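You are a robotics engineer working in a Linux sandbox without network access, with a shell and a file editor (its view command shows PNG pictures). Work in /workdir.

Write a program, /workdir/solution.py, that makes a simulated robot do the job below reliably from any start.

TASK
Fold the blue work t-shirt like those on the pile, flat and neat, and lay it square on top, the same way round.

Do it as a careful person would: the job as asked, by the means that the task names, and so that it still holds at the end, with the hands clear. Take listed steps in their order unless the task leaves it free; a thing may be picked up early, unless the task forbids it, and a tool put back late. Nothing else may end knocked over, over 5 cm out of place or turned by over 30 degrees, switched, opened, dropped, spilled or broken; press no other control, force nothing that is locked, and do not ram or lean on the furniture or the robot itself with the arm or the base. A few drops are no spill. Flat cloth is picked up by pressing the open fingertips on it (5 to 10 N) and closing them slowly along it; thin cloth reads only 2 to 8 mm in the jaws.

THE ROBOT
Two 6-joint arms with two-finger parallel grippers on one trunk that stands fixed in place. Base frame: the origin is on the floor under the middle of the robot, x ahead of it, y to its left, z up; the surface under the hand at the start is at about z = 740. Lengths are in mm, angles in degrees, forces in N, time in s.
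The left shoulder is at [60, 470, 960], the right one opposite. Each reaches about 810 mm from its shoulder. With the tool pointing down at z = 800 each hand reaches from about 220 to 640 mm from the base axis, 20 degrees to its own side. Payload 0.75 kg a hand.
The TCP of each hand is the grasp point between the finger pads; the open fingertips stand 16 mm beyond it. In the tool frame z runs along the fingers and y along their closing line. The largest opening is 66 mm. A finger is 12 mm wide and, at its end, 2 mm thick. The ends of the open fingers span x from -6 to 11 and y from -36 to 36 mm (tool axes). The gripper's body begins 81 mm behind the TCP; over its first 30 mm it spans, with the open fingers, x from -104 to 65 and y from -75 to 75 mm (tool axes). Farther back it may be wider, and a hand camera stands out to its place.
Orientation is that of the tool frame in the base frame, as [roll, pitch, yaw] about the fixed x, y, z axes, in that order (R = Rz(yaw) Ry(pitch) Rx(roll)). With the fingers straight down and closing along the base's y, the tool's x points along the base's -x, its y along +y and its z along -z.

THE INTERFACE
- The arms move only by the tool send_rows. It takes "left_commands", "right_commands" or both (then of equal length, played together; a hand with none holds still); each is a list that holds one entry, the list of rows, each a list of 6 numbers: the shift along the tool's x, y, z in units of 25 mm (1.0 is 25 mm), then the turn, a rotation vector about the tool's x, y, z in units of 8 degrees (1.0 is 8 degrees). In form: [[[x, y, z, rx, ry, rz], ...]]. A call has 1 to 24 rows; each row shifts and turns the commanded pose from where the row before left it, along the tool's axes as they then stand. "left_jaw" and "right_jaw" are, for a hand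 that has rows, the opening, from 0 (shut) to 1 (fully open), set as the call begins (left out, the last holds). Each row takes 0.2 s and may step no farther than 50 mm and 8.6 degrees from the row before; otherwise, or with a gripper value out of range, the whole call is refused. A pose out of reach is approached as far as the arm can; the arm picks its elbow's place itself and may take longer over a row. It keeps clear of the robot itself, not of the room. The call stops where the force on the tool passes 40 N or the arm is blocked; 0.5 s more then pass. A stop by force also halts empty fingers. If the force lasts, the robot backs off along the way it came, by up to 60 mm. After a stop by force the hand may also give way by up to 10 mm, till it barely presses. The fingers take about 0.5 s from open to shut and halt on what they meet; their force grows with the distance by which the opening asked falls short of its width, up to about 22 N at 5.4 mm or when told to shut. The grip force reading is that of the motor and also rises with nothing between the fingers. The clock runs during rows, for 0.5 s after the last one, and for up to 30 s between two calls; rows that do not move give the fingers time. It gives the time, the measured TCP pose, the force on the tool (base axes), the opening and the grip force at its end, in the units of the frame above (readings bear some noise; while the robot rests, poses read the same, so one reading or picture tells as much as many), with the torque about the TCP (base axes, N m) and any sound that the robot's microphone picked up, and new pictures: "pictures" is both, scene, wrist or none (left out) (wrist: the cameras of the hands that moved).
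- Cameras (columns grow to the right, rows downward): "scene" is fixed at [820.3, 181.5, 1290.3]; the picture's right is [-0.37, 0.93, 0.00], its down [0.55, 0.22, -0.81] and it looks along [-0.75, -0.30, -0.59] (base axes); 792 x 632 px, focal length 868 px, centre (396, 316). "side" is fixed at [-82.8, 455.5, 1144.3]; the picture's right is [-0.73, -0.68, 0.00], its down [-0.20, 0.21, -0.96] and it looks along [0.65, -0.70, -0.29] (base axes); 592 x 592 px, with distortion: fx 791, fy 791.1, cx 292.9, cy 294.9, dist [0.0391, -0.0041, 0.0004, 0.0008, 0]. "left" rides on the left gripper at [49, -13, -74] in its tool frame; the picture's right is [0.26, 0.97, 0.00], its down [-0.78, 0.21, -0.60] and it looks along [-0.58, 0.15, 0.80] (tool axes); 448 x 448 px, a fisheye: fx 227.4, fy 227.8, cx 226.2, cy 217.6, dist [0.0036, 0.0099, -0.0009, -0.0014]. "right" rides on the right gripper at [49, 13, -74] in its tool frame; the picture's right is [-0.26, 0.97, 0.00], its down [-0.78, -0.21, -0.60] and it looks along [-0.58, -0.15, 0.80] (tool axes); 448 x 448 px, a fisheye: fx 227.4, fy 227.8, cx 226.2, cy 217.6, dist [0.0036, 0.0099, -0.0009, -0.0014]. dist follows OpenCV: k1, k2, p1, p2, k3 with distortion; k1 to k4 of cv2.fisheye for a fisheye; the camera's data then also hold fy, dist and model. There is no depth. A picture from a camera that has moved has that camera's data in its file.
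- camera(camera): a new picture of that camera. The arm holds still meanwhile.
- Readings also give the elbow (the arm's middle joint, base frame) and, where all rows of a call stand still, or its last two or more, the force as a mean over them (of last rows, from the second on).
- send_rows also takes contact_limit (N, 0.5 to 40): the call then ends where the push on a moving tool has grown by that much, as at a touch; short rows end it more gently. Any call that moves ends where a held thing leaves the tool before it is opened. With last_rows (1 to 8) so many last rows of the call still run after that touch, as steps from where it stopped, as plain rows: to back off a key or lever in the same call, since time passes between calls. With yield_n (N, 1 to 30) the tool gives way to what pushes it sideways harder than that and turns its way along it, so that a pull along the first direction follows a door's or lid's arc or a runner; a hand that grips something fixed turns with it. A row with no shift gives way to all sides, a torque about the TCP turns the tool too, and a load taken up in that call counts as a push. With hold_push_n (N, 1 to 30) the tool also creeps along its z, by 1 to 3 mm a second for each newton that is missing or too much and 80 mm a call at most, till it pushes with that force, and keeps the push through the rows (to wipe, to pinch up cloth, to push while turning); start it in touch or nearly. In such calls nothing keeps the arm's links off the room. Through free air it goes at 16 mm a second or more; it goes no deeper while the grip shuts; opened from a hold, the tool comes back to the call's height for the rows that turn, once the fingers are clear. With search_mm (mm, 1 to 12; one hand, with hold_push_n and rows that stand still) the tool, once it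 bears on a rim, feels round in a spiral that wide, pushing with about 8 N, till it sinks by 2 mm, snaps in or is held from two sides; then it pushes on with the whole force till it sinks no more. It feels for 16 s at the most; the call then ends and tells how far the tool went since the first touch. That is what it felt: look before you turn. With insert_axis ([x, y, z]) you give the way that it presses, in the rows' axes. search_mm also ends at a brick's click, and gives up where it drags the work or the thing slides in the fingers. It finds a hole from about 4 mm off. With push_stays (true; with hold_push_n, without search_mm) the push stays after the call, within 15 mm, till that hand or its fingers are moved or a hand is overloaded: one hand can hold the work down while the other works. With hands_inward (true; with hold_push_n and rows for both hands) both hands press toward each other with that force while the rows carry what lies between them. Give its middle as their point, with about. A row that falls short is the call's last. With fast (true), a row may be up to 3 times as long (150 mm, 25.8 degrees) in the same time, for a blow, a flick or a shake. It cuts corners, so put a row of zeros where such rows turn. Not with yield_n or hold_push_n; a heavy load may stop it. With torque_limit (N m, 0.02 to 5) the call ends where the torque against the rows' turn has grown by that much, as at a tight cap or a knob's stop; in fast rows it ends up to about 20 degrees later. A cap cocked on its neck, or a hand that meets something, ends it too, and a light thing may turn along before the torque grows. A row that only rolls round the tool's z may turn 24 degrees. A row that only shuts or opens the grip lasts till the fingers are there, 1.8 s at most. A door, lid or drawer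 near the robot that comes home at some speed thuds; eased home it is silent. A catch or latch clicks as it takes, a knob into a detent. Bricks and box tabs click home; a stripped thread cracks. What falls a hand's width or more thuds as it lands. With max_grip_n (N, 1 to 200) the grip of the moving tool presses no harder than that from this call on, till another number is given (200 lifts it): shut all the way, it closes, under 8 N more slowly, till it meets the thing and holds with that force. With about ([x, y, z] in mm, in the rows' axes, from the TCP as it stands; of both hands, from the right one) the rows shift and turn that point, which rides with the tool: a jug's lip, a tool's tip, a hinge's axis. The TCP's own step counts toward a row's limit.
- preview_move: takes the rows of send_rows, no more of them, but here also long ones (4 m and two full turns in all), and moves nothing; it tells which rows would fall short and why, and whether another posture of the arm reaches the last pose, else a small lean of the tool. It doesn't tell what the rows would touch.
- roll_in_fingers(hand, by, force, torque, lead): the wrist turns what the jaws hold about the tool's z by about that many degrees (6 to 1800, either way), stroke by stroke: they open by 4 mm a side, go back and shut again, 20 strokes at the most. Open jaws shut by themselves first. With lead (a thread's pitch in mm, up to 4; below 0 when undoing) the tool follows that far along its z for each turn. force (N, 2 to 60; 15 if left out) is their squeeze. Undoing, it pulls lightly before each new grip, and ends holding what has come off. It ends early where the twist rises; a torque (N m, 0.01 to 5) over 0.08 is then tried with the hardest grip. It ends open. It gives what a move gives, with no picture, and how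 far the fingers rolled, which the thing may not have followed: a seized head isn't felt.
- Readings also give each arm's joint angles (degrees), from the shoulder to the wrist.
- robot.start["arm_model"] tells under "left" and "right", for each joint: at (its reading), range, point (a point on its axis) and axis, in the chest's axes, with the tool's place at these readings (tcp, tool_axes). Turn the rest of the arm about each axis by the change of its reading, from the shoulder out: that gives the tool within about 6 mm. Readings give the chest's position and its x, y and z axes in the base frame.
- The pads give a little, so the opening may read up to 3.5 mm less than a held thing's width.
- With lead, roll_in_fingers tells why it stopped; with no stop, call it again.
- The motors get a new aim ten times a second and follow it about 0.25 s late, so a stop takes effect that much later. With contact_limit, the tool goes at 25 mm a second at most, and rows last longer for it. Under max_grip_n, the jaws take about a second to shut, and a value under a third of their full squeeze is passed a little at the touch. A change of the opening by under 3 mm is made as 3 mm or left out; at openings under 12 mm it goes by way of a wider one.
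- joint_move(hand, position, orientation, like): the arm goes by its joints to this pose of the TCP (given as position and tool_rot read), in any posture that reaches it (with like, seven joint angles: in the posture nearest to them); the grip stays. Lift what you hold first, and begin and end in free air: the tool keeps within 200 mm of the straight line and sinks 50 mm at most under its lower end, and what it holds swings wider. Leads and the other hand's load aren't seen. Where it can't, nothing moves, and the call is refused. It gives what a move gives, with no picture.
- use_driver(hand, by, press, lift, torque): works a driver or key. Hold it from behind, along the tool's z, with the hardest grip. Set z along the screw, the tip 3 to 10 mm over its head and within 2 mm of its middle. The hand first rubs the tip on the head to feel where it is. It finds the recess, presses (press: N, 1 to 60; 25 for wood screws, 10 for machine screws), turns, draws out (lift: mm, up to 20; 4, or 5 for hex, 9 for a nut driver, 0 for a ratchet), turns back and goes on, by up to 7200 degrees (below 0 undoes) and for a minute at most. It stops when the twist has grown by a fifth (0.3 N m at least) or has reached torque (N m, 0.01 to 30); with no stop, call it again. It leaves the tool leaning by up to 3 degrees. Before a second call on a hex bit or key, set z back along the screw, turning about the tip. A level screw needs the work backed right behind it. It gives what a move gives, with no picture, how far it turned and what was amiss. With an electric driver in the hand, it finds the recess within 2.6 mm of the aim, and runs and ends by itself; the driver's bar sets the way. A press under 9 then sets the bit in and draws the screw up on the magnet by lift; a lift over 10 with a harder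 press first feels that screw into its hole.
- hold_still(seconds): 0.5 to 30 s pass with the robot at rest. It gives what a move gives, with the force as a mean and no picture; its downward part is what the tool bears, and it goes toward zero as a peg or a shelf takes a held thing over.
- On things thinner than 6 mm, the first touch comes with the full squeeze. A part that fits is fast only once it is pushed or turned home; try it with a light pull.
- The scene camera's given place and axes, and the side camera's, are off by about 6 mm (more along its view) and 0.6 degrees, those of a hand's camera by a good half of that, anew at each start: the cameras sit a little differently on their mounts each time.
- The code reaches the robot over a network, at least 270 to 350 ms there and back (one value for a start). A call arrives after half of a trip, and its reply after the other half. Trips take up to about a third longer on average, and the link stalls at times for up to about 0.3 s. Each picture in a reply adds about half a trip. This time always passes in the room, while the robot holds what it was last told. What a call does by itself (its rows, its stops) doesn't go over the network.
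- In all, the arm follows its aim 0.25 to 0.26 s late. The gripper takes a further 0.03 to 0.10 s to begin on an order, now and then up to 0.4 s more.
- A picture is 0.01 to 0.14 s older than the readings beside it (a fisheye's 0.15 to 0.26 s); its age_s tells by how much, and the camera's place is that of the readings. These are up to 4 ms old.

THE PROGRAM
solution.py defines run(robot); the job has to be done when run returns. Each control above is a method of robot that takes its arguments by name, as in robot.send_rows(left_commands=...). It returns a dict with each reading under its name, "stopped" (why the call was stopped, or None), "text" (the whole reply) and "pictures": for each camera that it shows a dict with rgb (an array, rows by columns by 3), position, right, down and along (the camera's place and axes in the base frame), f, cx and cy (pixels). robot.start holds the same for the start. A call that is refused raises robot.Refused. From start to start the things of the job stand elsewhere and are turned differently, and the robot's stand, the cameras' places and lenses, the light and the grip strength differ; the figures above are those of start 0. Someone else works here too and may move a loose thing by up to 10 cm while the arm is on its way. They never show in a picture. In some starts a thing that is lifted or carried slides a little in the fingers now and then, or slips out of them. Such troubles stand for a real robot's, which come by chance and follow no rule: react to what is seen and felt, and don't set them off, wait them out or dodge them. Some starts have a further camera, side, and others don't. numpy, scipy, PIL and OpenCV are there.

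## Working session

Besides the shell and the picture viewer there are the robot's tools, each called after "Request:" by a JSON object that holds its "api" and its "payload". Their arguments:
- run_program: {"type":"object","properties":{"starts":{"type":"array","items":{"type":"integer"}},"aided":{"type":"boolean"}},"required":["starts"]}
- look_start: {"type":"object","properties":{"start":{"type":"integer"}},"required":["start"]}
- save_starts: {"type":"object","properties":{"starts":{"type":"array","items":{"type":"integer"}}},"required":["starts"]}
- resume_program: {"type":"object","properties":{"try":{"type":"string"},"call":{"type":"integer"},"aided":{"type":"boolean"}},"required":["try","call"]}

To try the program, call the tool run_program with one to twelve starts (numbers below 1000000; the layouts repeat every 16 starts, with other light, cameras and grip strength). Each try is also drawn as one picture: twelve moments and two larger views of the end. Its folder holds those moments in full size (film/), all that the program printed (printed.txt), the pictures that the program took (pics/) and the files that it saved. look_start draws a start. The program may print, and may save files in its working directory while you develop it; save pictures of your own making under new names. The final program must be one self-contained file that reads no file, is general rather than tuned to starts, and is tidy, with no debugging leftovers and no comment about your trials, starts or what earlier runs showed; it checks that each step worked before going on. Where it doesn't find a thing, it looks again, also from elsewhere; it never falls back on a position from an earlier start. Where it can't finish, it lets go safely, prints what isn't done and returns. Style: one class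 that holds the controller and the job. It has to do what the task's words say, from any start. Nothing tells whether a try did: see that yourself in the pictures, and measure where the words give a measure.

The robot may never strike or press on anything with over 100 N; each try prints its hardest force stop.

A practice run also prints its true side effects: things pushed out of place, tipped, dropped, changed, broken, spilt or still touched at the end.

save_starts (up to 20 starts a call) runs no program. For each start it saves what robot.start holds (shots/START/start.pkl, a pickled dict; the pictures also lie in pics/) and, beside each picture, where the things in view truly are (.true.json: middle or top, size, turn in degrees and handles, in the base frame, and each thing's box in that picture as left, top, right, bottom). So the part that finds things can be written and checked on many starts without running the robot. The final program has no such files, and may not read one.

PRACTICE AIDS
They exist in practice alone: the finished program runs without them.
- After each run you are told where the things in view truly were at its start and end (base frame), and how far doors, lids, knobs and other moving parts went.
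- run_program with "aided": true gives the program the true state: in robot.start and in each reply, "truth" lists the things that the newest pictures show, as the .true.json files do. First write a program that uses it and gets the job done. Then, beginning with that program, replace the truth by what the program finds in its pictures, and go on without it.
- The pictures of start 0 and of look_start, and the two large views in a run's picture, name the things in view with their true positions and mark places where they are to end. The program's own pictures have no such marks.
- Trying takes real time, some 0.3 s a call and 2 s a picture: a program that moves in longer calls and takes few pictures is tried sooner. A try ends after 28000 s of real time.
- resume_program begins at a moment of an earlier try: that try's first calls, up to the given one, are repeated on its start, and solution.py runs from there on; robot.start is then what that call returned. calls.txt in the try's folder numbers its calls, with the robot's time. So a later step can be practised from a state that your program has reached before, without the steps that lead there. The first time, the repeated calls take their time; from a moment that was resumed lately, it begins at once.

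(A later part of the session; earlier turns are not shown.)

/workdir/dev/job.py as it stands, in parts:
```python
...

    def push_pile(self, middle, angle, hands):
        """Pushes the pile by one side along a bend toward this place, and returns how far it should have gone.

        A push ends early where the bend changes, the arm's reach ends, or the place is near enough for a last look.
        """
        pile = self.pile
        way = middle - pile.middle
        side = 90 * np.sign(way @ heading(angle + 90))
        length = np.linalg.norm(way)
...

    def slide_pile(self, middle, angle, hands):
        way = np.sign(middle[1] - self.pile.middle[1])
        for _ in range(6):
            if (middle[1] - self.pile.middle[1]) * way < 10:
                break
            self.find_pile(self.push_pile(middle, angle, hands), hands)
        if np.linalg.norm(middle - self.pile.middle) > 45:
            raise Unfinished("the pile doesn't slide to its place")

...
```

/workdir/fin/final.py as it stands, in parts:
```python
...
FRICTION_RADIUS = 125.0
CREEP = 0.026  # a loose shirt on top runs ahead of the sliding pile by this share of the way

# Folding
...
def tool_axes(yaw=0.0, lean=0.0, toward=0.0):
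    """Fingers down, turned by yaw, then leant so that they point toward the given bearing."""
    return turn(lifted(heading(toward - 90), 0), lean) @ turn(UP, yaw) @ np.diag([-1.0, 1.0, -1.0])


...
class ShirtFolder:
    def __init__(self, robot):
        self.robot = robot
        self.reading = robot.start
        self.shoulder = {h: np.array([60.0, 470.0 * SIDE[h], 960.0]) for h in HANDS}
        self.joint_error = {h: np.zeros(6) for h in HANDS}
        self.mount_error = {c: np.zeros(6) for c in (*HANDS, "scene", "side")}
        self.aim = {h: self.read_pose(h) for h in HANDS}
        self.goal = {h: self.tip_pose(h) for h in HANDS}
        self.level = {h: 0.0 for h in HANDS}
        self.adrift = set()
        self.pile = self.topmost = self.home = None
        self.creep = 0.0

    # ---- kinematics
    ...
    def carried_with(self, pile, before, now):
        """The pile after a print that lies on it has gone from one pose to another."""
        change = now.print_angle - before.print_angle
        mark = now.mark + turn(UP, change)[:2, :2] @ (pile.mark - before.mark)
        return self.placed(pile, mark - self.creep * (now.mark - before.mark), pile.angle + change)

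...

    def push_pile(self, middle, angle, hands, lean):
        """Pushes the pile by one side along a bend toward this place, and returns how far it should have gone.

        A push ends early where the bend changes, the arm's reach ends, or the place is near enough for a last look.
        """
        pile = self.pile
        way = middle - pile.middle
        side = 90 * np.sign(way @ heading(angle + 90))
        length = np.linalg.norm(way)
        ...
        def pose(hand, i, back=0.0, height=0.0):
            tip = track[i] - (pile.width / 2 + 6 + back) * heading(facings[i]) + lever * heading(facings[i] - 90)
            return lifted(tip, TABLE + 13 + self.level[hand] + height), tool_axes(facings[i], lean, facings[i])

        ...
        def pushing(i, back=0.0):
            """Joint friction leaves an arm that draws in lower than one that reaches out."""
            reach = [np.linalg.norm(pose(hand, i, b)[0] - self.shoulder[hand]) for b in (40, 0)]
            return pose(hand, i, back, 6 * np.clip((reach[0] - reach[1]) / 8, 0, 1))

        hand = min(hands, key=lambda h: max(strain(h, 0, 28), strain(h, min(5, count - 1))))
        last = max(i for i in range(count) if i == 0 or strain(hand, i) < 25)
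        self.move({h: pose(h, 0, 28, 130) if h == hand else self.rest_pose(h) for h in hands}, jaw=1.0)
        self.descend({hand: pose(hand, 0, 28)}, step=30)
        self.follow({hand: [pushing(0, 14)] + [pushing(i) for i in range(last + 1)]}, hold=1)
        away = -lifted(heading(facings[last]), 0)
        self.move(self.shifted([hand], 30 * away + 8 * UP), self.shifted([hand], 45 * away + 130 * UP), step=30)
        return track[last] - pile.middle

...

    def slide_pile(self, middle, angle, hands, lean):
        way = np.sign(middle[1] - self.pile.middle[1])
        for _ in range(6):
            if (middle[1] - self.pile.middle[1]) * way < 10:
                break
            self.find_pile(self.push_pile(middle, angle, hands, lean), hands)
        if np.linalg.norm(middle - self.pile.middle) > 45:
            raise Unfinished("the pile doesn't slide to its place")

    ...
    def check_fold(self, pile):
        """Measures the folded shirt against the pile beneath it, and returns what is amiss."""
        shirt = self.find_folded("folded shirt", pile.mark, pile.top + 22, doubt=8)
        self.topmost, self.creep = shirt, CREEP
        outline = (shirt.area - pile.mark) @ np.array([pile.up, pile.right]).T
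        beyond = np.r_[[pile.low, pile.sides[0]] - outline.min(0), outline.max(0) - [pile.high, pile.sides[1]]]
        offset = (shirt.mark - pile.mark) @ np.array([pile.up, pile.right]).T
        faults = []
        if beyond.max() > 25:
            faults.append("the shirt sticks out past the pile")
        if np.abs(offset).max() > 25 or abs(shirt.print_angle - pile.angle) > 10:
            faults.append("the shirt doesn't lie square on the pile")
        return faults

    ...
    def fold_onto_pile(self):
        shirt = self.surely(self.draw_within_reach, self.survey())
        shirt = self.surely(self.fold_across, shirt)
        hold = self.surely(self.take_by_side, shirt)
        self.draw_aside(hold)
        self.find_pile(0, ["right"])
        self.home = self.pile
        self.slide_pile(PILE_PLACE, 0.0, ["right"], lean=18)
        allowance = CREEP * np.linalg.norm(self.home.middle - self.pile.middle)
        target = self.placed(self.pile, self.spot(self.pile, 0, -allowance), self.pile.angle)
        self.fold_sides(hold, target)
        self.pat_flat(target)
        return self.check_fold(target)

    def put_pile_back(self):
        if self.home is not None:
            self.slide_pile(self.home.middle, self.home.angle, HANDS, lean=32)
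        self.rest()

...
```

```bash
cd /workdir && grep -v -E "^(STATE|TRUTH)" runs/030_start0/log.txt | cut -c1-165 | sed -n '12,110p'
```

```text
cal (11857, np.float64(0.6270016077656363)) {'left': array([ 0.4,  0.1,  0.4, -2.8, -3.1, -3.1]), 'right': array([-1.6,  0.2,  0.1,  2.7,  0.1, -0.4])}
survey/look              #6 t=18.3 r tip=[ 417.4 -557.2 1120.4] err=[  1.1  -1.7 -11.6] lean=2 F=[ 0.7 -0.2 -3.7] w=66.0 g=0.0 q=[  5.  68.  -2. 108. -13.] 
survey/look              #7 t=21.6 r tip=[ 418.5 -558.5 1124.3] err=[ 2.2 -2.9 -7.7] lean=1 F=[ 7.  -2.   4.3] w=66.0 g=0.1 q=[  5.  68.  -2. 108. -78.] 
FOUND survey:pile mark=[ 417.6 -541. ] top=770.5 ang=1.0 tri=1.9 low=-154 high=203 sides=[-141.2  139. ] L=357 W=280 mid=[ 442.2 -539.5] cpu=1.1
FOUND survey:shirt mark=[449.7 117.2] top=741.9 ang=89.4 tri=89.4 low=-481 high=211 sides=[-205.1  184.4] L=691 W=390 mid=[437.9 -17.7] cpu=0.8
draw_within_reach        #8 t=26.3 r tip=[ 381.  -380.2 1076.5] err=[ 1.  -0.2 -3.5] lean=1 F=[7.3 1.5 4.3] w=66.0 g=0.1 q=[-4. 88. -2. 96. 15.] 
pinch/look               #9 t=29.0 l tip=[386.2 181.8 942.3] err=[-1.6  2.   0.3] lean=0 F=[-5.3  5.4 -1.1] w=66.0 g=0.2 q=[17. 86. -2. 80. 82.] 
draw_within_reach/pinch  #11 t=31.6 l tip=[451.9 238.5 828.3] err=[ 0.9 -3.7  6.3] lean=1 F=[ 1.4 -1.1  2.4] w=66.0 g=0.0 q=[ 28.  92.  -3.  62. 116.] 
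draw_within_reach/pinch  #12 t=32.9 l tip=[452.7 238.4 775.3] err=[ 1.7 -3.8  7.3] lean=1 F=[ 1.6 -1.9  3.2] w=66.0 g=0.2 q=[ 34.  94.  -2.  54. 116.] 
draw_within_reach/pinch  #13 t=34.4 l tip=[451.9 240.7 744.9] err=[ 2.6 -5.3  6.9] lean=1 F=[ 1.5 -0.3  2.5] w=66.0 g=0.1 q=[ 37.  95.  -2.  50. 116.] 
draw_within_reach/pinch  #14 t=35.4 l tip=[451.7 240.9 740.2] err=[ 2.4 -5.1  6.8] lean=1 F=[-1.1  1.5  6.2] w=66.0 g=0.0 q=[ 38.  95.  -2.  49. 116.] 
draw_within_reach/pinch  #15 t=36.5 l tip=[451.9 240.9 740. ] err=[ 2.6 -5.2  8.1] lean=1 F=[-1.7  0.6  7.3] w=66.0 g=0.1 q=[ 38.  95.  -2.  49. 116.] 
draw_within_reach/pinch  #16 t=39.0 l tip=[453.2 239.9 740. ] err=[ 3.9 -6.1  8. ] lean=1 F=[-5.9  2.7  7.3] w=5.2 g=15.5 q=[ 38.  95.  -2.  49. 116.] 
draw_within_reach        #17 t=40.9 l tip=[464.9 306.  747.8] err=[ 3.9 -4.9  7.8] lean=1 F=[ 1.1 -0.5  3.4] w=5.2 g=15.7 q=[ 34. 100.  -2.  48. 107.] 
draw_within_reach/release #18 t=42.3 l tip=[464.4 306.6 746.5] err=[ 3.4 -4.2  6.5] lean=1 F=[ 1.5 -1.4  2.8] w=66.0 g=0.1 q=[ 34. 100.  -2.  48. 107.] 
draw_within_reach/release #19 t=44.0 l tip=[456.3 310.2 800.5] err=[-4.7 -0.6 -9.5] lean=1 F=[-0.3 -0.7 -3.9] w=66.0 g=0.0 q=[ 28.  99.  -2.  57. 107.] 
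draw_within_reach/look   #20 t=49.3 l tip=[ 436.7  253.9 1133. ] err=[-1.2  3.2  1.3] lean=2 F=[-8.4  5.  -7.3] w=66.0 g=0.1 q=[ 19.  46.  -2. 116. -38.] 
draw_within_reach/look   #20 t=49.3 r tip=[ 395.4 -117.9 1124.6] err=[ 1.3 -2.7  1.1] lean=12 F=[-6.6 -7.7 -7.1] w=66.0 g=0.2 q=[ 22.  44.  -3. 102. -18.] 
draw_within_reach/look   #21 t=52.7 l tip=[ 436.9  252.1 1133.7] err=[-1.   1.4  1.9] lean=2 F=[-6.5  3.9 -6.2] w=66.0 g=0.0 q=[ 20.  44.  -2. 116.  26.] 
draw_within_reach/look   #21 t=52.7 r tip=[ 393.9 -114.1 1124.4] err=[-0.1  1.1  0.9] lean=12 F=[-1.9 -2.3 -2.8] w=66.0 g=0.1 q=[ 22.  43.  -3. 102.  47.] 
FOUND draw_within_reach:shirt mark=[456.8 185.6] top=750.0 ang=90.6 tri=87.4 low=-483 high=202 sides=[-211.8  175.3] L=685 W=387 mid=[440.   44.6] cpu=0.7
pinch/look               #22 t=56.4 r tip=[288.4  33.8 942. ] err=[0.1 0.2 0. ] lean=1 F=[ -5.1 -12.1  -2.3] w=66.0 g=0.2 q=[44. 41. -3. 94. 66.] 
pinch/look               #22 t=56.4 l tip=[580.5  28.1 943.3] err=[ 1.7 -0.8  1.3] lean=33 F=[-10.    8.9  -1.9] w=66.0 g=0.1 q=[49. 38. -3. 62. 40.] 
fold_across/pinch        #24 t=59.2 r tip=[291.2  35.1 829.9] err=[2.9 1.5 6.4] lean=10 F=[0.6 0.9 2.7] w=66.0 g=0.0 q=[ 44.  62. -13.  69.  72.] 
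fold_across/pinch        #24 t=59.2 l tip=[579.7  27.4 832.5] err=[ 0.9 -1.5  7.8] lean=34 F=[ 2.4 -2.4  3.3] w=66.0 g=0.1 q=[ 57.  45. -24.  53.  38.] 
fold_across/pinch        #25 t=60.4 r tip=[292.3  36.3 775.1] err=[4.  2.7 5.6] lean=10 F=[-0.1  0.6  2.2] w=66.0 g=0.0 q=[ 49.  64. -14.  62.  74.] 
fold_across/pinch        #25 t=60.4 l tip=[581.   26.8 778.3] err=[ 2.2 -2.1  7.5] lean=34 F=[-0.3  0.5  2.9] w=66.0 g=0.0 q=[ 62.  45. -26.  48.  41.] 
fold_across/pinch        #26 t=62.1 r tip=[289.6  33.4 744.7] err=[5.4 2.5 5.2] lean=11 F=[0.8 1.7 1.7] w=66.0 g=0.0 q=[ 52.  66. -14.  58.  75.] 
fold_across/pinch        #26 t=62.1 l tip=[579.2  29.  747.7] err=[ 2.6 -2.   6.9] lean=34 F=[-0.5  0.7  2.6] w=66.0 g=0.0 q=[ 64.  47. -28.  44.  43.] 
fold_across/pinch        #27 t=63.2 r tip=[289.5  33.3 740. ] err=[5.3 2.5 5.5] lean=11 F=[0.4 0.2 2.5] w=66.0 g=0.0 q=[ 52.  66. -14.  58.  75.] 
fold_across/pinch        #27 t=63.2 l tip=[578.5  30.  741.8] err=[ 1.9 -1.1  5.5] lean=34 F=[-7.1  7.3  5.3] w=66.0 g=0.1 q=[ 65.  46. -28.  44.  43.] 
fold_across/pinch        #28 t=64.3 r tip=[289.8  33.6 737.9] err=[5.6 2.8 8. ] lean=11 F=[-1.4 -0.8  7.3] w=66.0 g=0.1 q=[ 52.  66. -14.  57.  75.] 
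fold_across/pinch        #28 t=64.3 l tip=[579.3  29.2 742.1] err=[ 2.8 -1.9  8.1] lean=34 F=[-3.3  4.   5.2] w=66.0 g=0.0 q=[ 65.  47. -29.  44.  43.] 
fold_across/pinch        #29 t=65.3 r tip=[289.8  33.8 737.8] err=[5.6 2.9 8.5] lean=11 F=[-0.1 -1.4  7.1] w=66.0 g=0.1 q=[ 52.  66. -14.  57.  75.] 
fold_across/pinch        #29 t=65.3 l tip=[580.2  29.  742.1] err=[ 3.6 -2.1 10.5] lean=35 F=[-2.6  2.3  4.9] w=66.0 g=0.1 q=[ 65.  47. -29.  43.  44.] 
fold_across/pinch        #30 t=68.3 r tip=[290.1  33.9 737.5] err=[5.9 3.  8.2] lean=11 F=[-1.8 -6.1  7.6] w=3.6 g=22.0 q=[ 52.  66. -14.  57.  75.] 
fold_across/pinch        #30 t=68.3 l tip=[580.4  27.9 741.7] err=[ 3.8 -3.2 10.1] lean=35 F=[-7.   7.5  7.2] w=3.4 g=17.2 q=[ 65.  46. -29.  44.  44.] 
fold_across              #31 t=69.6 l tip=[575.3  32.2 760.8] err=[ -3.4   3.3 -21.2] lean=32 F=[ 1.1 -0.2 -4.2] w=3.4 g=18.0 q=[ 63.  45. -26.  49.  40.] 
fold_across              #31 t=69.6 r tip=[287.3  27.  766.5] err=[ -1.   -6.6 -15.5] lean=10 F=[ 0.9  2.6 -4.2] w=3.6 g=22.0 q=[ 49.  66. -14.  62.  73.] 
fold_across              #33 t=77.0 l tip=[ 553.5  466.2 1104. ] err=[ 1.3 -4.3 -8.5] lean=33 F=[ 7.  -1.1  2.7] w=3.4 g=17.3 q=[  5.  78. -12.  68.  16.] 
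fold_across              #33 t=77.0 r tip=[ 217.   276.  1103.6] err=[12.  -2.  -7.8] lean=79 F=[  1.9 -10.7  -1.4] w=3.6 g=22.4 q=[ 45.  42. -39.  17.  85.] 
fold_across              #34 t=82.9 l tip=[722.5 151.1 754.3] err=[-6.3 -1.   0.9] lean=52 F=[-9.2  6.5  5.4] w=3.4 g=17.4 q=[ 67.  50. -30.  16.  74.] 
fold_across              #34 t=82.9 r tip=[383.8 -35.7 759. ] err=[2.3 4.8 6.7] lean=11 F=[0.5 2.  1.3] w=3.6 g=22.4 q=[44. 78. -9. 48. 31.] 
fold_across/release      #35 t=84.2 l tip=[723.1 151.2 755.3] err=[-5.6 -0.9  1.9] lean=52 F=[-4.6  2.3  3.2] w=19.2 g=0.1 q=[ 67.  50. -30.  16.  74.] 
fold_across/release      #35 t=84.2 r tip=[381.6 -38.3 755.8] err=[0.1 2.2 3.5] lean=10 F=[-3.3 -4.5  0.9] w=19.5 g=0.0 q=[45. 78. -9. 48. 30.] 
fold_across/release      #36 t=86.1 l tip=[730.9 144.  797.9] err=[ -3.7   2.5 -25.5] lean=54 F=[ 4.7 -3.3 -4.9] w=19.2 g=0.1 q=[ 64.  48. -26.  18.  70.] 
fold_across/release      #36 t=86.1 r tip=[384.6 -53.1 808.8] err=[ -2.8  -2.2 -13.5] lean=9 F=[ 0.8  2.7 -4. ] w=19.5 g=0.0 q=[38. 78. -8. 55. 27.] 
fold_across/look         #37 t=90.2 l tip=[ 452.9  236.3 1119.7] err=[  0.7  -2.7 -10.1] lean=5 F=[ 3.5 -1.4 -2.2] w=66.0 g=0.0 q=[ 21.  45.  -2. 111. -37.] 
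fold_across/look         #37 t=90.2 r tip=[ 417.4 -146.  1113. ] err=[-0.1 -0.8 -7.4] lean=13 F=[-0.7 -0.4 -3.1] w=66.0 g=0.0 q=[ 18.  52.  -3.  96. -22.] 
fold_across/look         #38 t=93.7 l tip=[ 453.   238.1 1124.4] err=[ 0.8 -0.8 -5.5] lean=5 F=[ 5.  -3.2  3.7] w=66.0 g=0.1 q=[ 21.  44.  -2. 112.  27.] 
fold_across/look         #38 t=93.7 r tip=[ 416.4 -144.6 1117.8] err=[-1.   0.6 -2.6] lean=14 F=[ 0.   0.2 -0.4] w=66.0 g=0.0 q=[18. 51. -2. 96. 42.] 
FOUND fold_across:shirt mark=[499.5 172. ] top=745.1 ang=118.0 tri=118.3 low=-155 high=213 sides=[-295.5  271.1] L=368 W=567 mid=[475.2 191.6] cpu=0.6
pinch/look               #39 t=97.5 r tip=[425.2 -22.2 946.1] err=[-0.2 -1.6  4.1] lean=8 F=[-5.3 -6.2 -0.4] w=66.0 g=0.0 q=[44. 41. -3. 86. -6.] 
pinch/look               #39 t=97.5 l tip=[315.2 208.8 940.8] err=[ 0.6  1.  -1.2] lean=0 F=[ 5.4 -5.4  0.6] w=66.0 g=0.2 q=[  4. 104.  -3.  74. 101.] 
take_by_side/pinch       #41 t=100.9 r tip=[428.5 -20.3 829.7] err=[3.1 0.3 6.8] lean=25 F=[0.6 1.  2.7] w=66.0 g=0.0 q=[ 48.  58.  23.  68. -84.] 
take_by_side/pinch       #41 t=100.9 l tip=[314.5 208.3 828.1] err=[0.  0.4 4.2] lean=24 F=[-3.9  5.2  0.7] w=66.0 g=0.0 q=[ 29.  95. -11.  82. 160.] 
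take_by_side/pinch       #42 t=102.1 r tip=[429.5 -19.8 775.5] err=[4.1 0.8 6.6] lean=25 F=[1.8 0.1 1.8] w=66.0 g=0.0 q=[ 53.  59.  25.  62. -87.] 
take_by_side/pinch       #42 t=102.1 l tip=[317.8 203.3 775. ] err=[ 3.3 -4.6  5. ] lean=24 F=[1.4 0.  1.9] w=66.0 g=0.0 q=[ 36.  95. -12.  75. 161.] 
take_by_side/pinch       #43 t=103.7 r tip=[426.4 -20.9 744.6] err=[5.1 0.5 5.7] lean=25 F=[1.7 1.5 1.9] w=66.0 g=0.1 q=[ 56.  61.  26.  59. -89.] 
take_by_side/pinch       #43 t=103.7 l tip=[315.7 207.2 745.9] err=[ 4.5 -5.2  5.9] lean=24 F=[ 1.1 -0.6  3.1] w=66.0 g=0.1 q=[ 39.  96. -12.  71. 162.] 
take_by_side/pinch       #44 t=104.8 r tip=[426.6 -20.2 742.1] err=[5.2 1.1 8.2] lean=25 F=[-0.7 -2.8  5.6] w=66.0 g=0.0 q=[ 56.  61.  26.  58. -89.] 
take_by_side/pinch       #44 t=104.8 l tip=[315.9 207.1 744.8] err=[ 4.6 -5.2  8.9] lean=24 F=[-0.5 -1.4 11.8] w=65.8 g=0.1 q=[ 39.  96. -12.  70. 162.] 
take_by_side/pinch       #45 t=105.9 r tip=[426.6 -20.  741.7] err=[5.3 1.4 9.8] lean=25 F=[-5.  -5.9 10.3] w=66.0 g=0.1 q=[ 56.  61.  26.  58. -89.] 
take_by_side/pinch       #45 t=105.9 l tip=[316.  207.1 744.7] err=[ 4.7 -5.2  8.8] lean=24 F=[-0.2 -0.4 12.7] w=65.8 g=0.0 q=[ 39.  96. -12.  70. 162.] 
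take_by_side/pinch       #46 t=112.0 r tip=[426.4 -17.9 741.2] err=[5.1 3.5 9.4] lean=25 F=[-0.5 -1.5  9.2] w=7.8 g=15.1 q=[ 56.  61.  26.  58. -89.] 
take_by_side/pinch       #46 t=112.0 l tip=[316.8 207.5 744.1] err=[ 5.5 -4.8  8.2] lean=24 F=[-0.6  1.  13.4] w=7.0 g=10.1 q=[ 39.  96. -12.  70. 162.] 
take_by_side             #47 t=113.0 l tip=[308.2 207.4 755.2] err=[ 0.7  3.3 -7.2] lean=26 F=[ 0.4  0.3 -4.5] w=6.8 g=9.5 q=[ 38.  96. -12.  74. 162.] 
take_by_side             #47 t=113.0 r tip=[420.9 -22.1 744.6] err=[ -4.5  -1.5 -16.7] lean=25 F=[-0.7  1.5 -4.2] w=7.8 g=15.1 q=[ 56.  60.  25.  61. -88.] 
draw_aside               #48 t=115.9 l tip=[306.2 391.4 751.7] err=[ 2.7 -4.   0.3] lean=25 F=[ 5.1 -3.5 -4.4] w=6.8 g=9.6 q=[ 21. 133. -33.  47. 145.] 
draw_aside               #48 t=115.9 r tip=[334.  145.7 756.9] err=[4.  2.7 6.6] lean=28 F=[-0.1  1.2  2.7] w=7.5 g=14.3 q=[ 66.  40.  14.  51. -42.] 
draw_aside               #49 t=117.2 r tip=[334.3 144.7 743.4] err=[4.3 1.7 7.1] lean=28 F=[1.7 3.5 2.4] w=7.5 g=14.8 q=[ 67.  40.  14.  50. -42.] 
draw_aside               #50 t=118.8 r tip=[311.8 139.  739.9] err=[14.7 -0.6  3.6] lean=25 F=[ 8.  11.6  3.7] w=65.8 g=0.1 q=[ 64.  45.  14.  49. -40.] 
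draw_aside               #51 t=120.5 r tip=[297.1 133.6 793.7] err=[ -0.   -5.9 -22.6] lean=23 F=[ 1.   1.5 -3.7] w=66.0 g=0.1 q=[ 58.  45.  12.  57. -37.] 
look                     #52 t=125.5 r tip=[ 417.1 -542.4 1128.4] err=[-0.5 -1.4 -3.6] lean=1 F=[-5.8  1.5 -4.1] w=66.0 g=0.0 q=[  4.  69.  -2. 108. -76.] 
look                     #53 t=128.8 r tip=[ 416.1 -541.9 1129.9] err=[-1.4 -0.9 -2.1] lean=1 F=[-1.7  0.8 -0.4] w=66.0 g=0.0 q=[  4.  68.  -2. 108. -12.] 
FOUND :pile mark=[ 418.2 -540.9] top=770.3 ang=0.6 tri=1.2 low=-154 high=203 sides=[-139.3  138.5] L=358 W=278 mid=[ 442.5 -540.3] cpu=0.4
PILE [ 442.9 -539.7] 0.4
push_pile/push_pile      #54 t=132.6 r tip=[ 446.6 -707.4  871.9] err=[-0.5  6.4 -5.4] lean=19 F=[-6.7  5.5 -0.7] w=66.0 g=0.1 q=[  32.   78.   12.   82. -132.] 
push_pile/push_pile      #55 t=134.5 r tip=[ 448.4 -708.5  743.3] err=[ 1.2  5.3 -4. ] lean=19 F=[-3.   1.3  2.7] w=66.0 g=0.1 q=[  45.   81.   13.   66. -136.] 
push_pile/push_pile      #57 t=141.6 r tip=[ 427.8 -327.1  742.8] err=[-2.5 -0.3 -4.5] lean=19 F=[ 2.7  0.  -3.3] w=66.0 g=0.0 q=[  30.  112.   27.   40. -106.] 
push_pile/push_pile      #58 t=143.9 r tip=[ 430.1 -368.8  869. ] err=[-3.8  2.9 -8.3] lean=19 F=[-0.2  0.  -4.9] w=66.0 g=0.0 q=[  14.  109.   19.   60. -101.] 
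PUSHED expect [ 415.4 -181.5]
slide_pile/look          #59 t=146.8 r tip=[ 377.2 -191.7 1133.9] err=[-3.3 -0.1  2.1] lean=2 F=[-8.  -6.4 -7.1] w=66.0 g=0.0 q=[ 16.  50.  -2. 111. -23.] 
slide_pile/look          #60 t=150.0 r tip=[ 379.7 -192.1 1134.2] err=[-0.7 -0.5  2.4] lean=2 F=[-5.7 -3.8 -4.4] w=66.0 g=0.0 q=[ 16.  50.  -3. 111.  41.] 
FOUND slide_pile/slide_pile:pile mark=[ 398.1 -181.4] top=770.0 ang=5.8 tri=6.5 low=-156 high=202 sides=[-136.6  138.1] L=358 W=275 mid=[ 421.5 -179.8] cpu=0.4
PILE [ 422.6 -177.9] 5.6
push_pile/push_pile      #61 t=154.0 r tip=[ 443.1 -349.5  881.3] err=[3.3 1.7 4. ] lean=18 F=[0.8 0.3 2.4] w=66.0 g=0.0 q=[ 14. 106.  19.  60. -98.] 
push_pile/push_pile      #62 t=155.8 r tip=[ 444.7 -348.6  752.5] err=[4.9 2.6 5.1] lean=18 F=[ 1.6 -0.2  2.7] w=66.0 g=0.0 q=[  30.  110.   26.   42. -109.] 
push_pile/push_pile      #63 t=158.5 r tip=[ 426.6 -234.   749.4] err=[ 0.5 -1.9  2.1] lean=19 F=[-4.3 -3.5  3.2] w=66.0 g=0.0 q=[ 32. 106.  26.  39. -93.] 
push_pile/push_pile      #64 t=160.7 r tip=[ 425.9 -275.8  870.2] err=[-4.7  1.2 -7.1] lean=18 F=[-0.6  0.2 -4.1] w=66.0 g=0.0 q=[ 16. 104.  19.  58. -88.] 
PUSHED expect [411.6 -86.8]
slide_pile/look          #65 t=163.6 r tip=[ 360.1 -120.6 1131. ] err=[-0.4  0.6  1.2] lean=6 F=[-6.3 -8.1 -7.7] w=66.0 g=0.1 q=[ 22.  42.  -3. 109. -16.] 
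slide_pile/look          #66 t=166.9 r tip=[ 360.3 -120.5 1131.5] err=[-0.2  0.7  1.6] lean=6 F=[-3.6 -4.5 -4.5] w=66.0 g=0.0 q=[ 22.  41.  -3. 110.  49.] 
FOUND slide_pile/slide_pile:pile mark=[385.3 -89.1] top=769.6 ang=6.2 tri=6.5 low=-153 high=202 sides=[-137.4  137.6] L=356 W=275 mid=[409.7 -86.6] cpu=0.4
PILE [409.8 -85.6] 5.7
push_pile/push_pile      #67 t=170.9 r tip=[ 394.  -257.9  883.5] err=[1.6 4.4 6.2] lean=18 F=[0.8 1.4 3. ] w=66.0 g=0.1 q=[ 10. 111.  19.  54. -84.] 
push_pile/push_pile      #68 t=172.8 r tip=[ 396.  -257.1  753. ] err=[3.6 5.2 5.7] lean=19 F=[1.  0.5 2.4] w=66.0 g=0.1 q=[ 27. 116.  29.  35. -99.] 
push_pile/push_pile      #69 t=174.8 r tip=[ 375.6 -188.4  750.4] err=[ 2.2 -1.3  3.1] lean=18 F=[-3.5 -3.5  2.9] w=65.8 g=0.0 q=[ 29. 113.  28.  31. -80.] 
push_pile/push_pile      #70 t=177.1 r tip=[ 370.6 -230.1  870.6] err=[-2.8  2.  -6.7] lean=18 F=[-0.6 -0.1 -4.5] w=66.0 g=0.2 q=[ 10. 114.  19.  50. -74.] 
```

```bash
cd /workdir && cp fin/final.py fin/final_030.py && python3 - <<'EOF'
s=open('fin/final.py').read()
def rep(a,b):
    global s
    assert s.count(a)==1,(a,s.count(a)); s=s.replace(a,b)
rep('''CREEP = 0.026  # a loose shirt on top runs ahead of the sliding pile by this share of the way
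''','''# A loose shirt on top creeps ahead for as long as the pile slides, so then the push is brisk, with the fingers leaning clear.
BARE_PUSH = SimpleNamespace(lean=18, pace=1, beyond=0, creep=0.0)
LOADED_PUSH = SimpleNamespace(lean=32, pace=2, beyond=7, creep=0.014)
''')
rep('''        self.creep = 0.0
''','''        self.push = BARE_PUSH
''')
rep('mark - self.creep * (now.mark','mark - self.push.creep * (now.mark')
rep('allowance = CREEP * np','allowance = LOADED_PUSH.creep * np')
rep('self.topmost, self.creep = shirt, CREEP','self.topmost, self.push = shirt, LOADED_PUSH')
rep('def push_pile(self, middle, angle, hands, lean):','def push_pile(self, middle, angle, hands):')
rep('tool_axes(facings[i], lean, facings[i])','tool_axes(facings[i], self.push.lean, facings[i])')
rep('[pushing(i) for i in range(last + 1)]','[pushing(i) for i in (*range(0, last, self.push.pace), last)]')
rep('def slide_pile(self, middle, angle, hands, lean):','def slide_pile(self, middle, angle, hands):')
rep('''* way < 10:''','''* way < 13:''')
rep('self.push_pile(middle, angle, hands, lean)','self.push_pile(middle + [0, way * self.push.beyond], angle, hands)')
rep(', ["right"], lean=18)',', ["right"])'); rep('HANDS, lean=32)','HANDS)')
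open('fin/final.py','w').write(s)
EOF
sed -n '1,100p' fin/final.py; echo ......; sed -n '/# ---- looking/,$p' fin/final.py
```

```text
"""Folds the t-shirt like those on the pile and lays it on top.

The shirt is halved by hanging it from its waist and laying it down hem first. It is then hung from
one side fold and laid on the pile so that both sides end underneath. That takes both arms, so the
pile is slid to where both reach it and is slid back afterwards.

Lengths are in mm and angles in degrees. Places on a garment are (up, right) from its chest print.
"""
from types import SimpleNamespace

import cv2
import numpy as np
from scipy import ndimage
from scipy.spatial import cKDTree
from scipy.spatial.transform import Rotation, Slerp

HANDS = ("left", "right")
SIDE = {"left": 1.0, "right": -1.0}
UP = np.array([0.0, 0.0, 1.0])

# The robot
TIP = np.array([2.5, 0.0, 16.0])  # middle of the fingertips, in the tool frame
UPPER_ARM, FOREARM, HAND = 305.9, 300.0, 199.7
REACH = 586.0  # from shoulder to wrist
GRIP = 25.0
ONE_LAYER, TWO_LAYERS = 1.3, 4.5  # least openings of jaws that hold so much cloth

# The table
TABLE = 740.0
CLOTH = TABLE + 2.0
FRONT = 262.0  # x of the line near the table's edge along which a held shirt is raised
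CELL = 2.5
GRID = np.stack(np.meshgrid(np.arange(170, 930, CELL), np.arange(-900, 640, CELL), indexing="ij"), -1)

# Places that both arms reach
WAIST_Y = 50.0  # where the waist has to lie to be taken
CROSS_FOLD_FROM, CROSS_FOLD_ANGLE = np.array([205.0, 278.0]), 119.0  # the near hand as the hem comes down
ASIDE, ASIDE_ANGLE = np.array([330.0, 143.0]), 96.0  # the near hand while the shirt waits for the pile
PILE_PLACE = np.array([409.0, -41.0])

# Sliding the pile
BEND = 0.25  # tightest bend of its way, in degrees a millimetre
FRICTION_RADIUS = 125.0
# A loose shirt on top creeps ahead for as long as the pile slides, so then the push is brisk, with the fingers leaning clear.
BARE_PUSH = SimpleNamespace(lean=18, pace=1, beyond=0, creep=0.0)
LOADED_PUSH = SimpleNamespace(lean=32, pace=2, beyond=7, creep=0.014)

# Folding
WAIST_SPAN = 397.0  # between the hands that hold the waist
WAIST_INSET = (42.0, -55.0)  # from the near and the far side seam
# The way of the held side fold: for its waist end and its collar end, (right, height) from a side of the pile.
# It is lowered to the right side, with heights counted from one pile's width over the top, ...
HANGING = ((-193, 216), (-205, 216))
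LOWERING = (((-167, 186), (-179, 186)), ((35, 17), (-21, 13)), ((35, 2), (-21, -2)))
TURNING = (((-60, -95), (-60, -50)), ((-140, -170), (-135, -125)))
# ... and ends at the left side, with heights counted from the top.
LANDING = (((55, 50), (39, 50)), ((25, 27), (9, 27)))


def unit(v):
    v = np.asarray(v, float)
    return v / (np.linalg.norm(v, axis=-1, keepdims=True) + 1e-12)


def turn(axis, degrees):
    return Rotation.from_rotvec(np.asarray(axis, float) * np.radians(degrees)).as_matrix()


def bearing(v):
    return float(np.degrees(np.arctan2(v[1], v[0])))


def heading(degrees):
    return np.array([np.cos(np.radians(degrees)), np.sin(np.radians(degrees))])


def lifted(xy, z):
    return np.array([xy[0], xy[1], z], float)


def tool_axes(yaw=0.0, lean=0.0, toward=0.0):
    """Fingers down, turned by yaw, then leant so that they point toward the given bearing."""
    return turn(lifted(heading(toward - 90), 0), lean) @ turn(UP, yaw) @ np.diag([-1.0, 1.0, -1.0])


class Unfinished(Exception):
    """A step of the job can't be done."""


class Missed(Unfinished):
    """The shirt wasn't caught, but still lies so that the step can begin anew."""


class ShirtFolder:
    def __init__(self, robot):
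        self.robot = robot
        self.reading = robot.start
        self.shoulder = {h: np.array([60.0, 470.0 * SIDE[h], 960.0]) for h in HANDS}
        self.joint_error = {h: np.zeros(6) for h in HANDS}
        self.mount_error = {c: np.zeros(6) for c in (*HANDS, "scene", "side")}
......
    # ---- looking

    def eye_pose(self, hand, xy, yaw):
        """A pose whose camera has a clear view of the table around this point."""
        out = bearing(lifted(xy, 0) - self.shoulder[hand])
        for lean in range(0, 60, 2):
            axes = tool_axes(yaw, lean, out)
            tip = lifted(xy, CLOTH) - 390 * axes[:, 2]
            if self.reachable(hand, tip, axes):
                break
        return tip, axes

    def look(self, poses):
        self.move(poses, hold=2, jaw=1.0, pictures="wrist")
        return self.views()

    def look_down(self, places, yaws=(0, 65)):
        if self.goal[next(iter(places))][1][1, 1] < 0.8:
            yaws = yaws[::-1]
        return [view for yaw in yaws for view in self.look(
            {hand: self.eye_pose(hand, xy, -SIDE[hand] * yaw) for hand, xy in places.items()})]

    def find(self, name, places, near, height, doubt=3, radius=265, without=None, views=()):
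        """Measures the garment near the given point, looking from elsewhere until it shows."""
        views = list(views)
        for shift, yaws in (((0, 0), (0, 65)), ((-60, 90), (30, -25)), ((60, -90), (50, -10))):
            if places:
                views += self.look_down({hand: np.add(xy, shift) for hand, xy in places.items()}, yaws)
            marks = [p for p in self.prints(views, height, doubt) if np.linalg.norm(p[:2] - near) < 220]
            if marks:
                piece = self.piece_at(views, min(marks, key=lambda p: np.linalg.norm(p[:2] - near)), radius, without)
                if piece:
                    piece.views = views
                    return piece
        raise Unfinished(f"I can't make out the {name}")

    def find_folded(self, name, middle, height, hands=HANDS, **options):
        hand = "left" if middle[1] > 0 and "left" in hands else "right"
        return self.find(name, {hand: middle}, middle, height, **options)

    def find_shirt(self, mark):
        """The open or halved shirt, whose print is near this point."""
        places = {"left": mark + [0, 40], "right": mark - [0, 260]}
        shirt = self.find("shirt", places, mark, CLOTH + 3, radius=620, without=self.pile)
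        return shirt if shirt.length > 520 else self.by_collar(shirt)

    def survey(self):
        """Finds the shirt and the pile, and learns the arms' and cameras' errors from the pictures."""
        views = self.views()
        for x, y, z, yaw, lean in ((380, 230, 1090, 0, -8), (500, 200, 980, 45, 10), (380, 250, 920, 75, 0),
                                   (560, 230, 920, -10, 15), (440, 450, 1110, 0, 0)):
            views += self.look({h: (np.array([x, SIDE[h] * y - 30, z]), tool_axes(-SIDE[h] * yaw, lean)) for h in HANDS})
        for x, y in ((400, 330), (560, 560), (330, 620), (None, None)):
            marks = sorted(self.prints(views, TABLE + 20, 10), key=lambda p: abs(p[1]))
            if len(marks) >= 2:
                break
            if x is None:
                raise Unfinished("I can't find both the shirt and the pile")
            views += self.look_down({hand: (x, SIDE[hand] * y) for hand in HANDS})
        shirt, pile = marks[0][:2], marks[1][:2]
        way, apart = unit(shirt - pile), np.linalg.norm(shirt - pile)
        self.calibrate(views, lambda xy: np.abs((xy - pile) @ way - (apart + 460) / 2) < (apart + 140) / 2)
        self.pile = self.topmost = self.find_folded("pile", pile, TABLE + 31, views=views)
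        return self.find("shirt", None, shirt, CLOTH, radius=620, without=self.pile, views=views)

    # ---- handling cloth

    def pinch(self, spots, yaw, surface=CLOTH, leans=(0,), thickness=ONE_LAYER, mark=None):
        """Presses the open fingertips on the cloth at these spots and closes them, if the print is still at its mark."""
        hands, drift = list(spots), {hand: 0.0 for hand in spots}

        def over(height):
            return {h: (poses[h][0] + UP * (self.level[h] + rim[h] + height) - drift[h], poses[h][1]) for h in hands}

        if mark is not None:
            self.check_unmoved(spots, yaw / 2, mark)
        for lean in leans:
            poses = {hand: self.pinch_pose(hand, spots[hand], yaw, surface, lean) for hand in hands}
            if all(poses.values()):
                rim = {hand: 8.5 * abs(axes[2, 0]) for hand, (_, axes) in poses.items()}
                if self.is_clear(over(80), over(-14)):
                    break
        else:
            raise Unfinished("the shirt lies out of reach")
        self.move(over(80), jaw=1.0)
        for push, least in ((8, thickness), (10, thickness), (12, ONE_LAYER)):
            self.descend(over(26), jaw=1.0)
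            drift = {h: (self.tip_pose(h)[0] - self.goal[h][0]) * [1, 1, 0] for h in poses}
            self.move(over(-4), step=14)
            for _ in range(3):
                lack = {h: np.clip((push - self.reading[h + "_wrist_force"][2]) / 1.2, 0, 5) for h in hands}
                if max(lack.values()) < 1.2:
                    break
                self.move({h: (self.goal[h][0] - UP * lack[h], self.goal[h][1]) for h in hands})
            if surface == CLOTH:
                self.level.update({h: np.clip(self.tip_pose(h)[0][2] - rim[h] - CLOTH, -8, 8) for h in hands})
            self.move(self.shifted(hands, 0), hold=1, jaw=0, max_grip_n=GRIP)
            for hand in hands:
                self.goal[hand] = lifted(self.goal[hand][0] + drift[hand], surface), self.goal[hand][1]
            hands = [hand for hand in hands if not self.holds(hand, least)]
            if not hands:
                return
            self.move(self.shifted(hands, -2 * UP), jaw=1.0)
            self.move(over(45))
        raise Missed("the fingers don't catch the cloth")

    def check_unmoved(self, spots, yaw, mark):
        """Looks from just above the spots whether the print is still at its mark."""
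        back = min(0, max((mark - spot) @ heading(yaw) for spot in spots.values())) * heading(yaw)
        views = self.look({hand: (lifted(spot + back, CLOTH + 200), tool_axes(yaw)) for hand, spot in spots.items()})
        shifts = [np.linalg.norm(p[:2] - mark) for p in self.prints(views, CLOTH + 3, 3)]
        if shifts and 25 < min(shifts) < 160:
            raise Missed("the shirt keeps being moved")

    def holds(self, hand, least=ONE_LAYER):
        return least < self.reading[hand + "_gripper_width"] < 15

    def carry(self, legs, step, failure=Unfinished):
        if not self.move(*legs, step=step):
            raise failure("the arms were stopped while they carried the shirt")
        if not all(self.holds(hand) for hand in legs[0]):
            raise failure("the shirt slipped from the fingers")

    def release(self, hands, away=(0, 0), opening=0.3):
        away = lifted(away, 0)
        self.move(self.shifted(hands, 0), jaw=opening)
        self.move(self.shifted(hands, 8 * away + 10 * UP), self.shifted(hands, 12 * away + 70 * UP), step=25)

    def let_go(self):
        """Lowers whatever the hands still hold, opens them and lifts them clear."""
        holding = [hand for hand in HANDS if self.holds(hand)]
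        if holding:
            self.move({h: (self.goal[h][0] - UP * max(self.goal[h][0][2] - TABLE - 90, 0), self.goal[h][1]) for h in holding})
            self.release(holding)
        self.move({h: (self.goal[h][0] + UP * max(TABLE + 150 - self.goal[h][0][2], 0), self.goal[h][1]) for h in HANDS}, jaw=1.0)

    def rest(self, hands=HANDS):
        self.move({hand: self.rest_pose(hand) for hand in hands})

    @staticmethod
    def rest_pose(hand):
        return np.array([380.0, 380.0 * SIDE[hand], 1080.0]), tool_axes()

    # ---- sliding the pile

    def push_pile(self, middle, angle, hands):
        """Pushes the pile by one side along a bend toward this place, and returns how far it should have gone.

        A push ends early where the bend changes, the arm's reach ends, or the place is near enough for a last look.
        """
        pile = self.pile
        way = middle - pile.middle
        side = 90 * np.sign(way @ heading(angle + 90))
        length = np.linalg.norm(way)
        askew = (bearing(way) - pile.angle - side + 180) % 360 - 180
        last_turn = np.clip(angle - pile.angle, -BEND * length, BEND * length)
        bow = np.clip(6 * askew - 3 * last_turn, abs(last_turn) - BEND * length, BEND * length - abs(last_turn))
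        shares = np.linspace(0, 1, int(length / 16) + 2)
        facings = pile.angle + side + last_turn * shares + bow * shares * (1 - shares)
        levers = FRICTION_RADIUS ** 2 * np.radians(last_turn + bow * (1 - 2 * shares)) / length
        track = np.vstack([[0, 0], np.cumsum(heading((facings[1:] + facings[:-1]) / 2).T, 0)])
        track = pile.middle + track * (way @ heading(angle + side)) / (track[-1] @ heading(angle + side))
        count = np.sum((np.abs(levers - levers[0]) < 50) & ((length < 250) | (length * (1 - shares) > 130)))
        count = max(count, min(len(track), 7))
        lever = levers[:count].mean()

        def pose(hand, i, back=0.0, height=0.0):
            tip = track[i] - (pile.width / 2 + 6 + back) * heading(facings[i]) + lever * heading(facings[i] - 90)
            return lifted(tip, TABLE + 13 + self.level[hand] + height), tool_axes(facings[i], self.push.lean, facings[i])

        def strain(hand, i, back=0.0):
            return self.limits(hand, *self.motor_pose(hand, *pose(hand, i, back)))[0]

        def pushing(i, back=0.0):
            """Joint friction leaves an arm that draws in lower than one that reaches out."""
            reach = [np.linalg.norm(pose(hand, i, b)[0] - self.shoulder[hand]) for b in (40, 0)]
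            return pose(hand, i, back, 6 * np.clip((reach[0] - reach[1]) / 8, 0, 1))

        hand = min(hands, key=lambda h: max(strain(h, 0, 28), strain(h, min(5, count - 1))))
        last = max(i for i in range(count) if i == 0 or strain(hand, i) < 25)
        self.move({h: pose(h, 0, 28, 130) if h == hand else self.rest_pose(h) for h in hands}, jaw=1.0)
        self.descend({hand: pose(hand, 0, 28)}, step=30)
        self.follow({hand: [pushing(0, 14)] + [pushing(i) for i in (*range(0, last, self.push.pace), last)]}, hold=1)
        away = -lifted(heading(facings[last]), 0)
        self.move(self.shifted([hand], 30 * away + 8 * UP), self.shifted([hand], 45 * away + 130 * UP), step=30)
        return track[last] - pile.middle

    def find_pile(self, shift, hands):
        """Follows the pile by the print on its top."""
        seen = self.find_folded("pile", self.topmost.mark + shift, self.topmost.top, hands)
        self.pile, self.topmost = self.carried_with(self.pile, self.topmost, seen), seen

    def slide_pile(self, middle, angle, hands):
        way = np.sign(middle[1] - self.pile.middle[1])
        for _ in range(6):
            if (middle[1] - self.pile.middle[1]) * way < 13:
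                break
            self.find_pile(self.push_pile(middle + [0, way * self.push.beyond], angle, hands), hands)
        if np.linalg.norm(middle - self.pile.middle) > 45:
            raise Unfinished("the pile doesn't slide to its place")

    # ---- the steps of the job

    def draw_within_reach(self, shirt):
        """Draws the open shirt along by its neck until both hands can take it by the waist."""
        shift = WAIST_Y - self.spot(shirt, self.pile.low, 0)[1]
        if shift < 25:
            return shirt
        self.rest(["right"])
        self.pinch({"left": self.spot(shirt, 125, 0)}, shirt.angle, mark=shirt.mark)
        end = np.array([10, shift - 18, self.level["left"]])
        self.carry([self.shifted(["left"], s) for s in (22 * UP, end + 22 * UP, end)], 25, Missed)
        self.release(["left"], opening=1.0)
        return self.find_shirt(shirt.mark + [0, shift])

    def fold_across(self, shirt):
        """Hangs the shirt by its waist and lays it down aslant, where both arms reach, with the hem half underneath."""
        line = self.pile.low - 3
        seams = self.extent(shirt, 1, line - 40, line + 40) + WAIST_INSET
        hem = [self.extent(shirt, 0, right - 25, right + 25)[0] for right in (-150, 0, 110)]
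        spots = {"right": self.spot(shirt, line + hem[0] - hem[1], seams[0]),
                 "left": self.spot(shirt, line + hem[2] - hem[1], seams[1])}
        self.pinch(spots, shirt.angle - 90, leans=(10, 0), mark=shirt.mark)
        grips = {hand: turn(UP, -shirt.angle) @ self.goal[hand][1] for hand in HANDS}
        span, hang = WAIST_SPAN, self.pile.length - 10
        taken, start, slant = np.array([FRONT, spots["right"][1]]), CROSS_FOLD_FROM, CROSS_FOLD_ANGLE

        def held(near, angle, height, slack=0):
            tips = {"right": near, "left": near + (span - slack) * heading(angle - 90)}
            tips = {h: lifted(tips[h], CLOTH + height + self.level[h]) for h in HANDS}
            return {h: self.pitched(h, tips[h], turn(UP, angle) @ grips[h], angle - 90, 45) for h in HANDS}

        def laying(way, height):
            return held(start - way * heading(slant), slant, height)

        self.carry([self.shifted(HANDS, 40 * UP)], 30, Missed)
        self.carry([held(taken + [0, 20], 90, 110, 50), held(taken + [0, 40], 90, hang - 40, 20),
                    held((taken + start) / 2 + 20, (90 + slant) / 2, hang + 30), laying(0, hang + 28)], 30)
        way = hang + 17
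        self.carry([laying(8, hang - 15), laying(way - 35, 45), laying(way, 16)], 24)
        self.release(HANDS, -heading(slant))
        shirt = self.find_shirt(start - (way - 140) * heading(slant) + span / 2 * heading(slant - 90))
        if abs(shirt.length - self.pile.length) > 45:
            raise Unfinished("the cross fold hasn't come out")
        return shirt

    def take_by_side(self, shirt):
        """Pinches the halved shirt at both ends of the line of its near side fold."""
        line = -self.pile.width / 2
        low = self.extent(shirt, 0, line - 20, line + 40)[0]
        span = max(shirt.high - 95 - low - 22, 236)
        spots = {"right": self.spot(shirt, low + 22, line - 15), "left": self.spot(shirt, low + 22 + span, line - 7)}
        self.pinch(spots, shirt.angle, CLOTH + 3, leans=(25, 17, 9), thickness=TWO_LAYERS, mark=shirt.mark)
        hold = SimpleNamespace(start=spots["right"], angle=shirt.angle, span=span, middle=(shirt.high - low) / 2 - 22,
                               axes={hand: turn(UP, -shirt.angle) @ self.goal[hand][1] for hand in HANDS})
        self.carry([self.held(hold, hold.start, hold.angle, CLOTH + 25)], 24, Missed)
        return hold

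    def held(self, hold, start, angle, height, rise=0):
        """Both hands' poses with the held line running from this point and height toward this bearing."""
        tips = {"right": lifted(start, height),
                "left": lifted(start + np.sqrt(hold.span ** 2 - rise ** 2) * heading(angle), height + rise)}
        return {h: (tips[h] + UP * self.level[h], turn(UP, angle) @ hold.axes[h]) for h in HANDS}

    def draw_aside(self, hold):
        """Draws the shirt to the left, out of the pile's way; the right hand lets go and the left one keeps its hold."""
        hold.start, hold.angle = ASIDE, ASIDE_ANGLE
        self.carry([self.held(hold, hold.start + [20, -10], hold.angle, CLOTH + 25),
                    self.held(hold, hold.start, hold.angle, CLOTH + 14)], 24)
        self.move(self.shifted(["right"], -14 * UP), hold=1)
        self.move(self.shifted(["right"], lifted(33 * heading(hold.angle + 90), 0)), step=14, hold=1, jaw=1.0)
        hold.left_at = self.tip_pose("right")[0][:2]
        self.move(self.shifted(["right"], 80 * UP), step=25)

    def fold_sides(self, hold, pile):
        """Hangs the halved shirt by one fold line and lays it on the pile so that both sides end underneath."""
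        self.pinch({"right": hold.left_at}, hold.angle, CLOTH + 3, leans=(25, 17, 9), thickness=TWO_LAYERS)
        hold.axes["right"] = turn(UP, -hold.angle) @ self.goal["right"][1]
        hold.span += 10
        (near, far), wide = pile.sides, pile.width
        middle = (pile.low + pile.high + hold.span) / 2 - hold.middle

        def held(start, angle, height, rise=0):
            poses = self.held(hold, start, angle, height, rise)
            return {hand: self.pitched(hand, *pose, angle) for hand, pose in poses.items()}

        def above(side, height, waist, collar):
            """The held line over the pile; each end lies so far to the right of this side and over this height."""
            right, rise = np.subtract(collar, waist)
            along = np.sqrt(hold.span ** 2 - right ** 2 - rise ** 2)
            return held(self.spot(pile, middle - along / 2, side + waist[0]), pile.angle - bearing((along, right)),
                        pile.top + height + waist[1], rise)

        self.carry([held(hold.start - [10, 0], hold.angle, CLOTH + 70),
                    held(hold.start - [15, 20], hold.angle - 5, CLOTH + 330),
                    held(hold.start - [30, 60], (hold.angle + pile.angle) / 2, CLOTH + 500),
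                    above(far, wide, *HANGING)], 32)
        self.carry([above(far, wide, *ends) for ends in LOWERING], 22)
        self.carry([above(far, wide, *ends) for ends in TURNING] + [above(near, 0, *ends) for ends in LANDING], 22)
        self.release(HANDS, -pile.right)
        self.move(self.shifted(["left"], 80 * UP), {"left": self.rest_pose("left")})

    def pat_flat(self, pile):
        """Presses the side folds down with the open fingertips."""
        left, right = pile.sides
        for up, across in ((45, left + 30), (45, right - 70), (45, right - 45), (45, right - 22),
                           (150, right - 28), (255, right - 28)):
            tip = self.spot(pile, pile.low + up, across)
            axes = tool_axes(90, 12, bearing(lifted(tip, 0) - self.shoulder["right"]))
            top = lifted(tip, pile.top + self.level["right"])
            self.move(*[{"right": (top + height * UP, axes)} for height in (95, 38, 17, 17, 95)], step=30, jaw=1.0)

    def check_fold(self, pile):
        """Measures the folded shirt against the pile beneath it, and returns what is amiss."""
        shirt = self.find_folded("folded shirt", pile.mark, pile.top + 22, doubt=8)
        self.topmost, self.push = shirt, LOADED_PUSH
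        outline = (shirt.area - pile.mark) @ np.array([pile.up, pile.right]).T
        beyond = np.r_[[pile.low, pile.sides[0]] - outline.min(0), outline.max(0) - [pile.high, pile.sides[1]]]
        offset = (shirt.mark - pile.mark) @ np.array([pile.up, pile.right]).T
        faults = []
        if beyond.max() > 25:
            faults.append("the shirt sticks out past the pile")
        if np.abs(offset).max() > 25 or abs(shirt.print_angle - pile.angle) > 10:
            faults.append("the shirt doesn't lie square on the pile")
        return faults

    def surely(self, step, shirt):
        """Does a step, and begins it anew from a fresh look where the shirt has moved or escapes the fingers."""
        for _ in range(2):
            try:
                return step(shirt)
            except Missed:
                self.let_go()
                shirt = self.find_shirt(shirt.mark)
        return step(shirt)

    def fold_onto_pile(self):
        shirt = self.surely(self.draw_within_reach, self.survey())
        shirt = self.surely(self.fold_across, shirt)
        hold = self.surely(self.take_by_side, shirt)
        self.draw_aside(hold)
        self.find_pile(0, ["right"])
        self.home = self.pile
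        self.slide_pile(PILE_PLACE, 0.0, ["right"])
        allowance = LOADED_PUSH.creep * np.linalg.norm(self.home.middle - self.pile.middle)
        target = self.placed(self.pile, self.spot(self.pile, 0, -allowance), self.pile.angle)
        self.fold_sides(hold, target)
        self.pat_flat(target)
        return self.check_fold(target)

    def put_pile_back(self):
        if self.home is not None:
            self.slide_pile(self.home.middle, self.home.angle, HANDS)
        self.rest()

    def work(self):
        faults = []
        for part in (self.fold_onto_pile, self.put_pile_back):
            try:
                faults += part() or []
            except (Unfinished, self.robot.Refused) as error:
                faults.append(str(error))
                self.let_go()
                self.rest()
        print("Not done: " + "; ".join(faults) if faults else "The shirt lies folded on the pile.")


def run(robot):
    ShirtFolder(robot).work()
```

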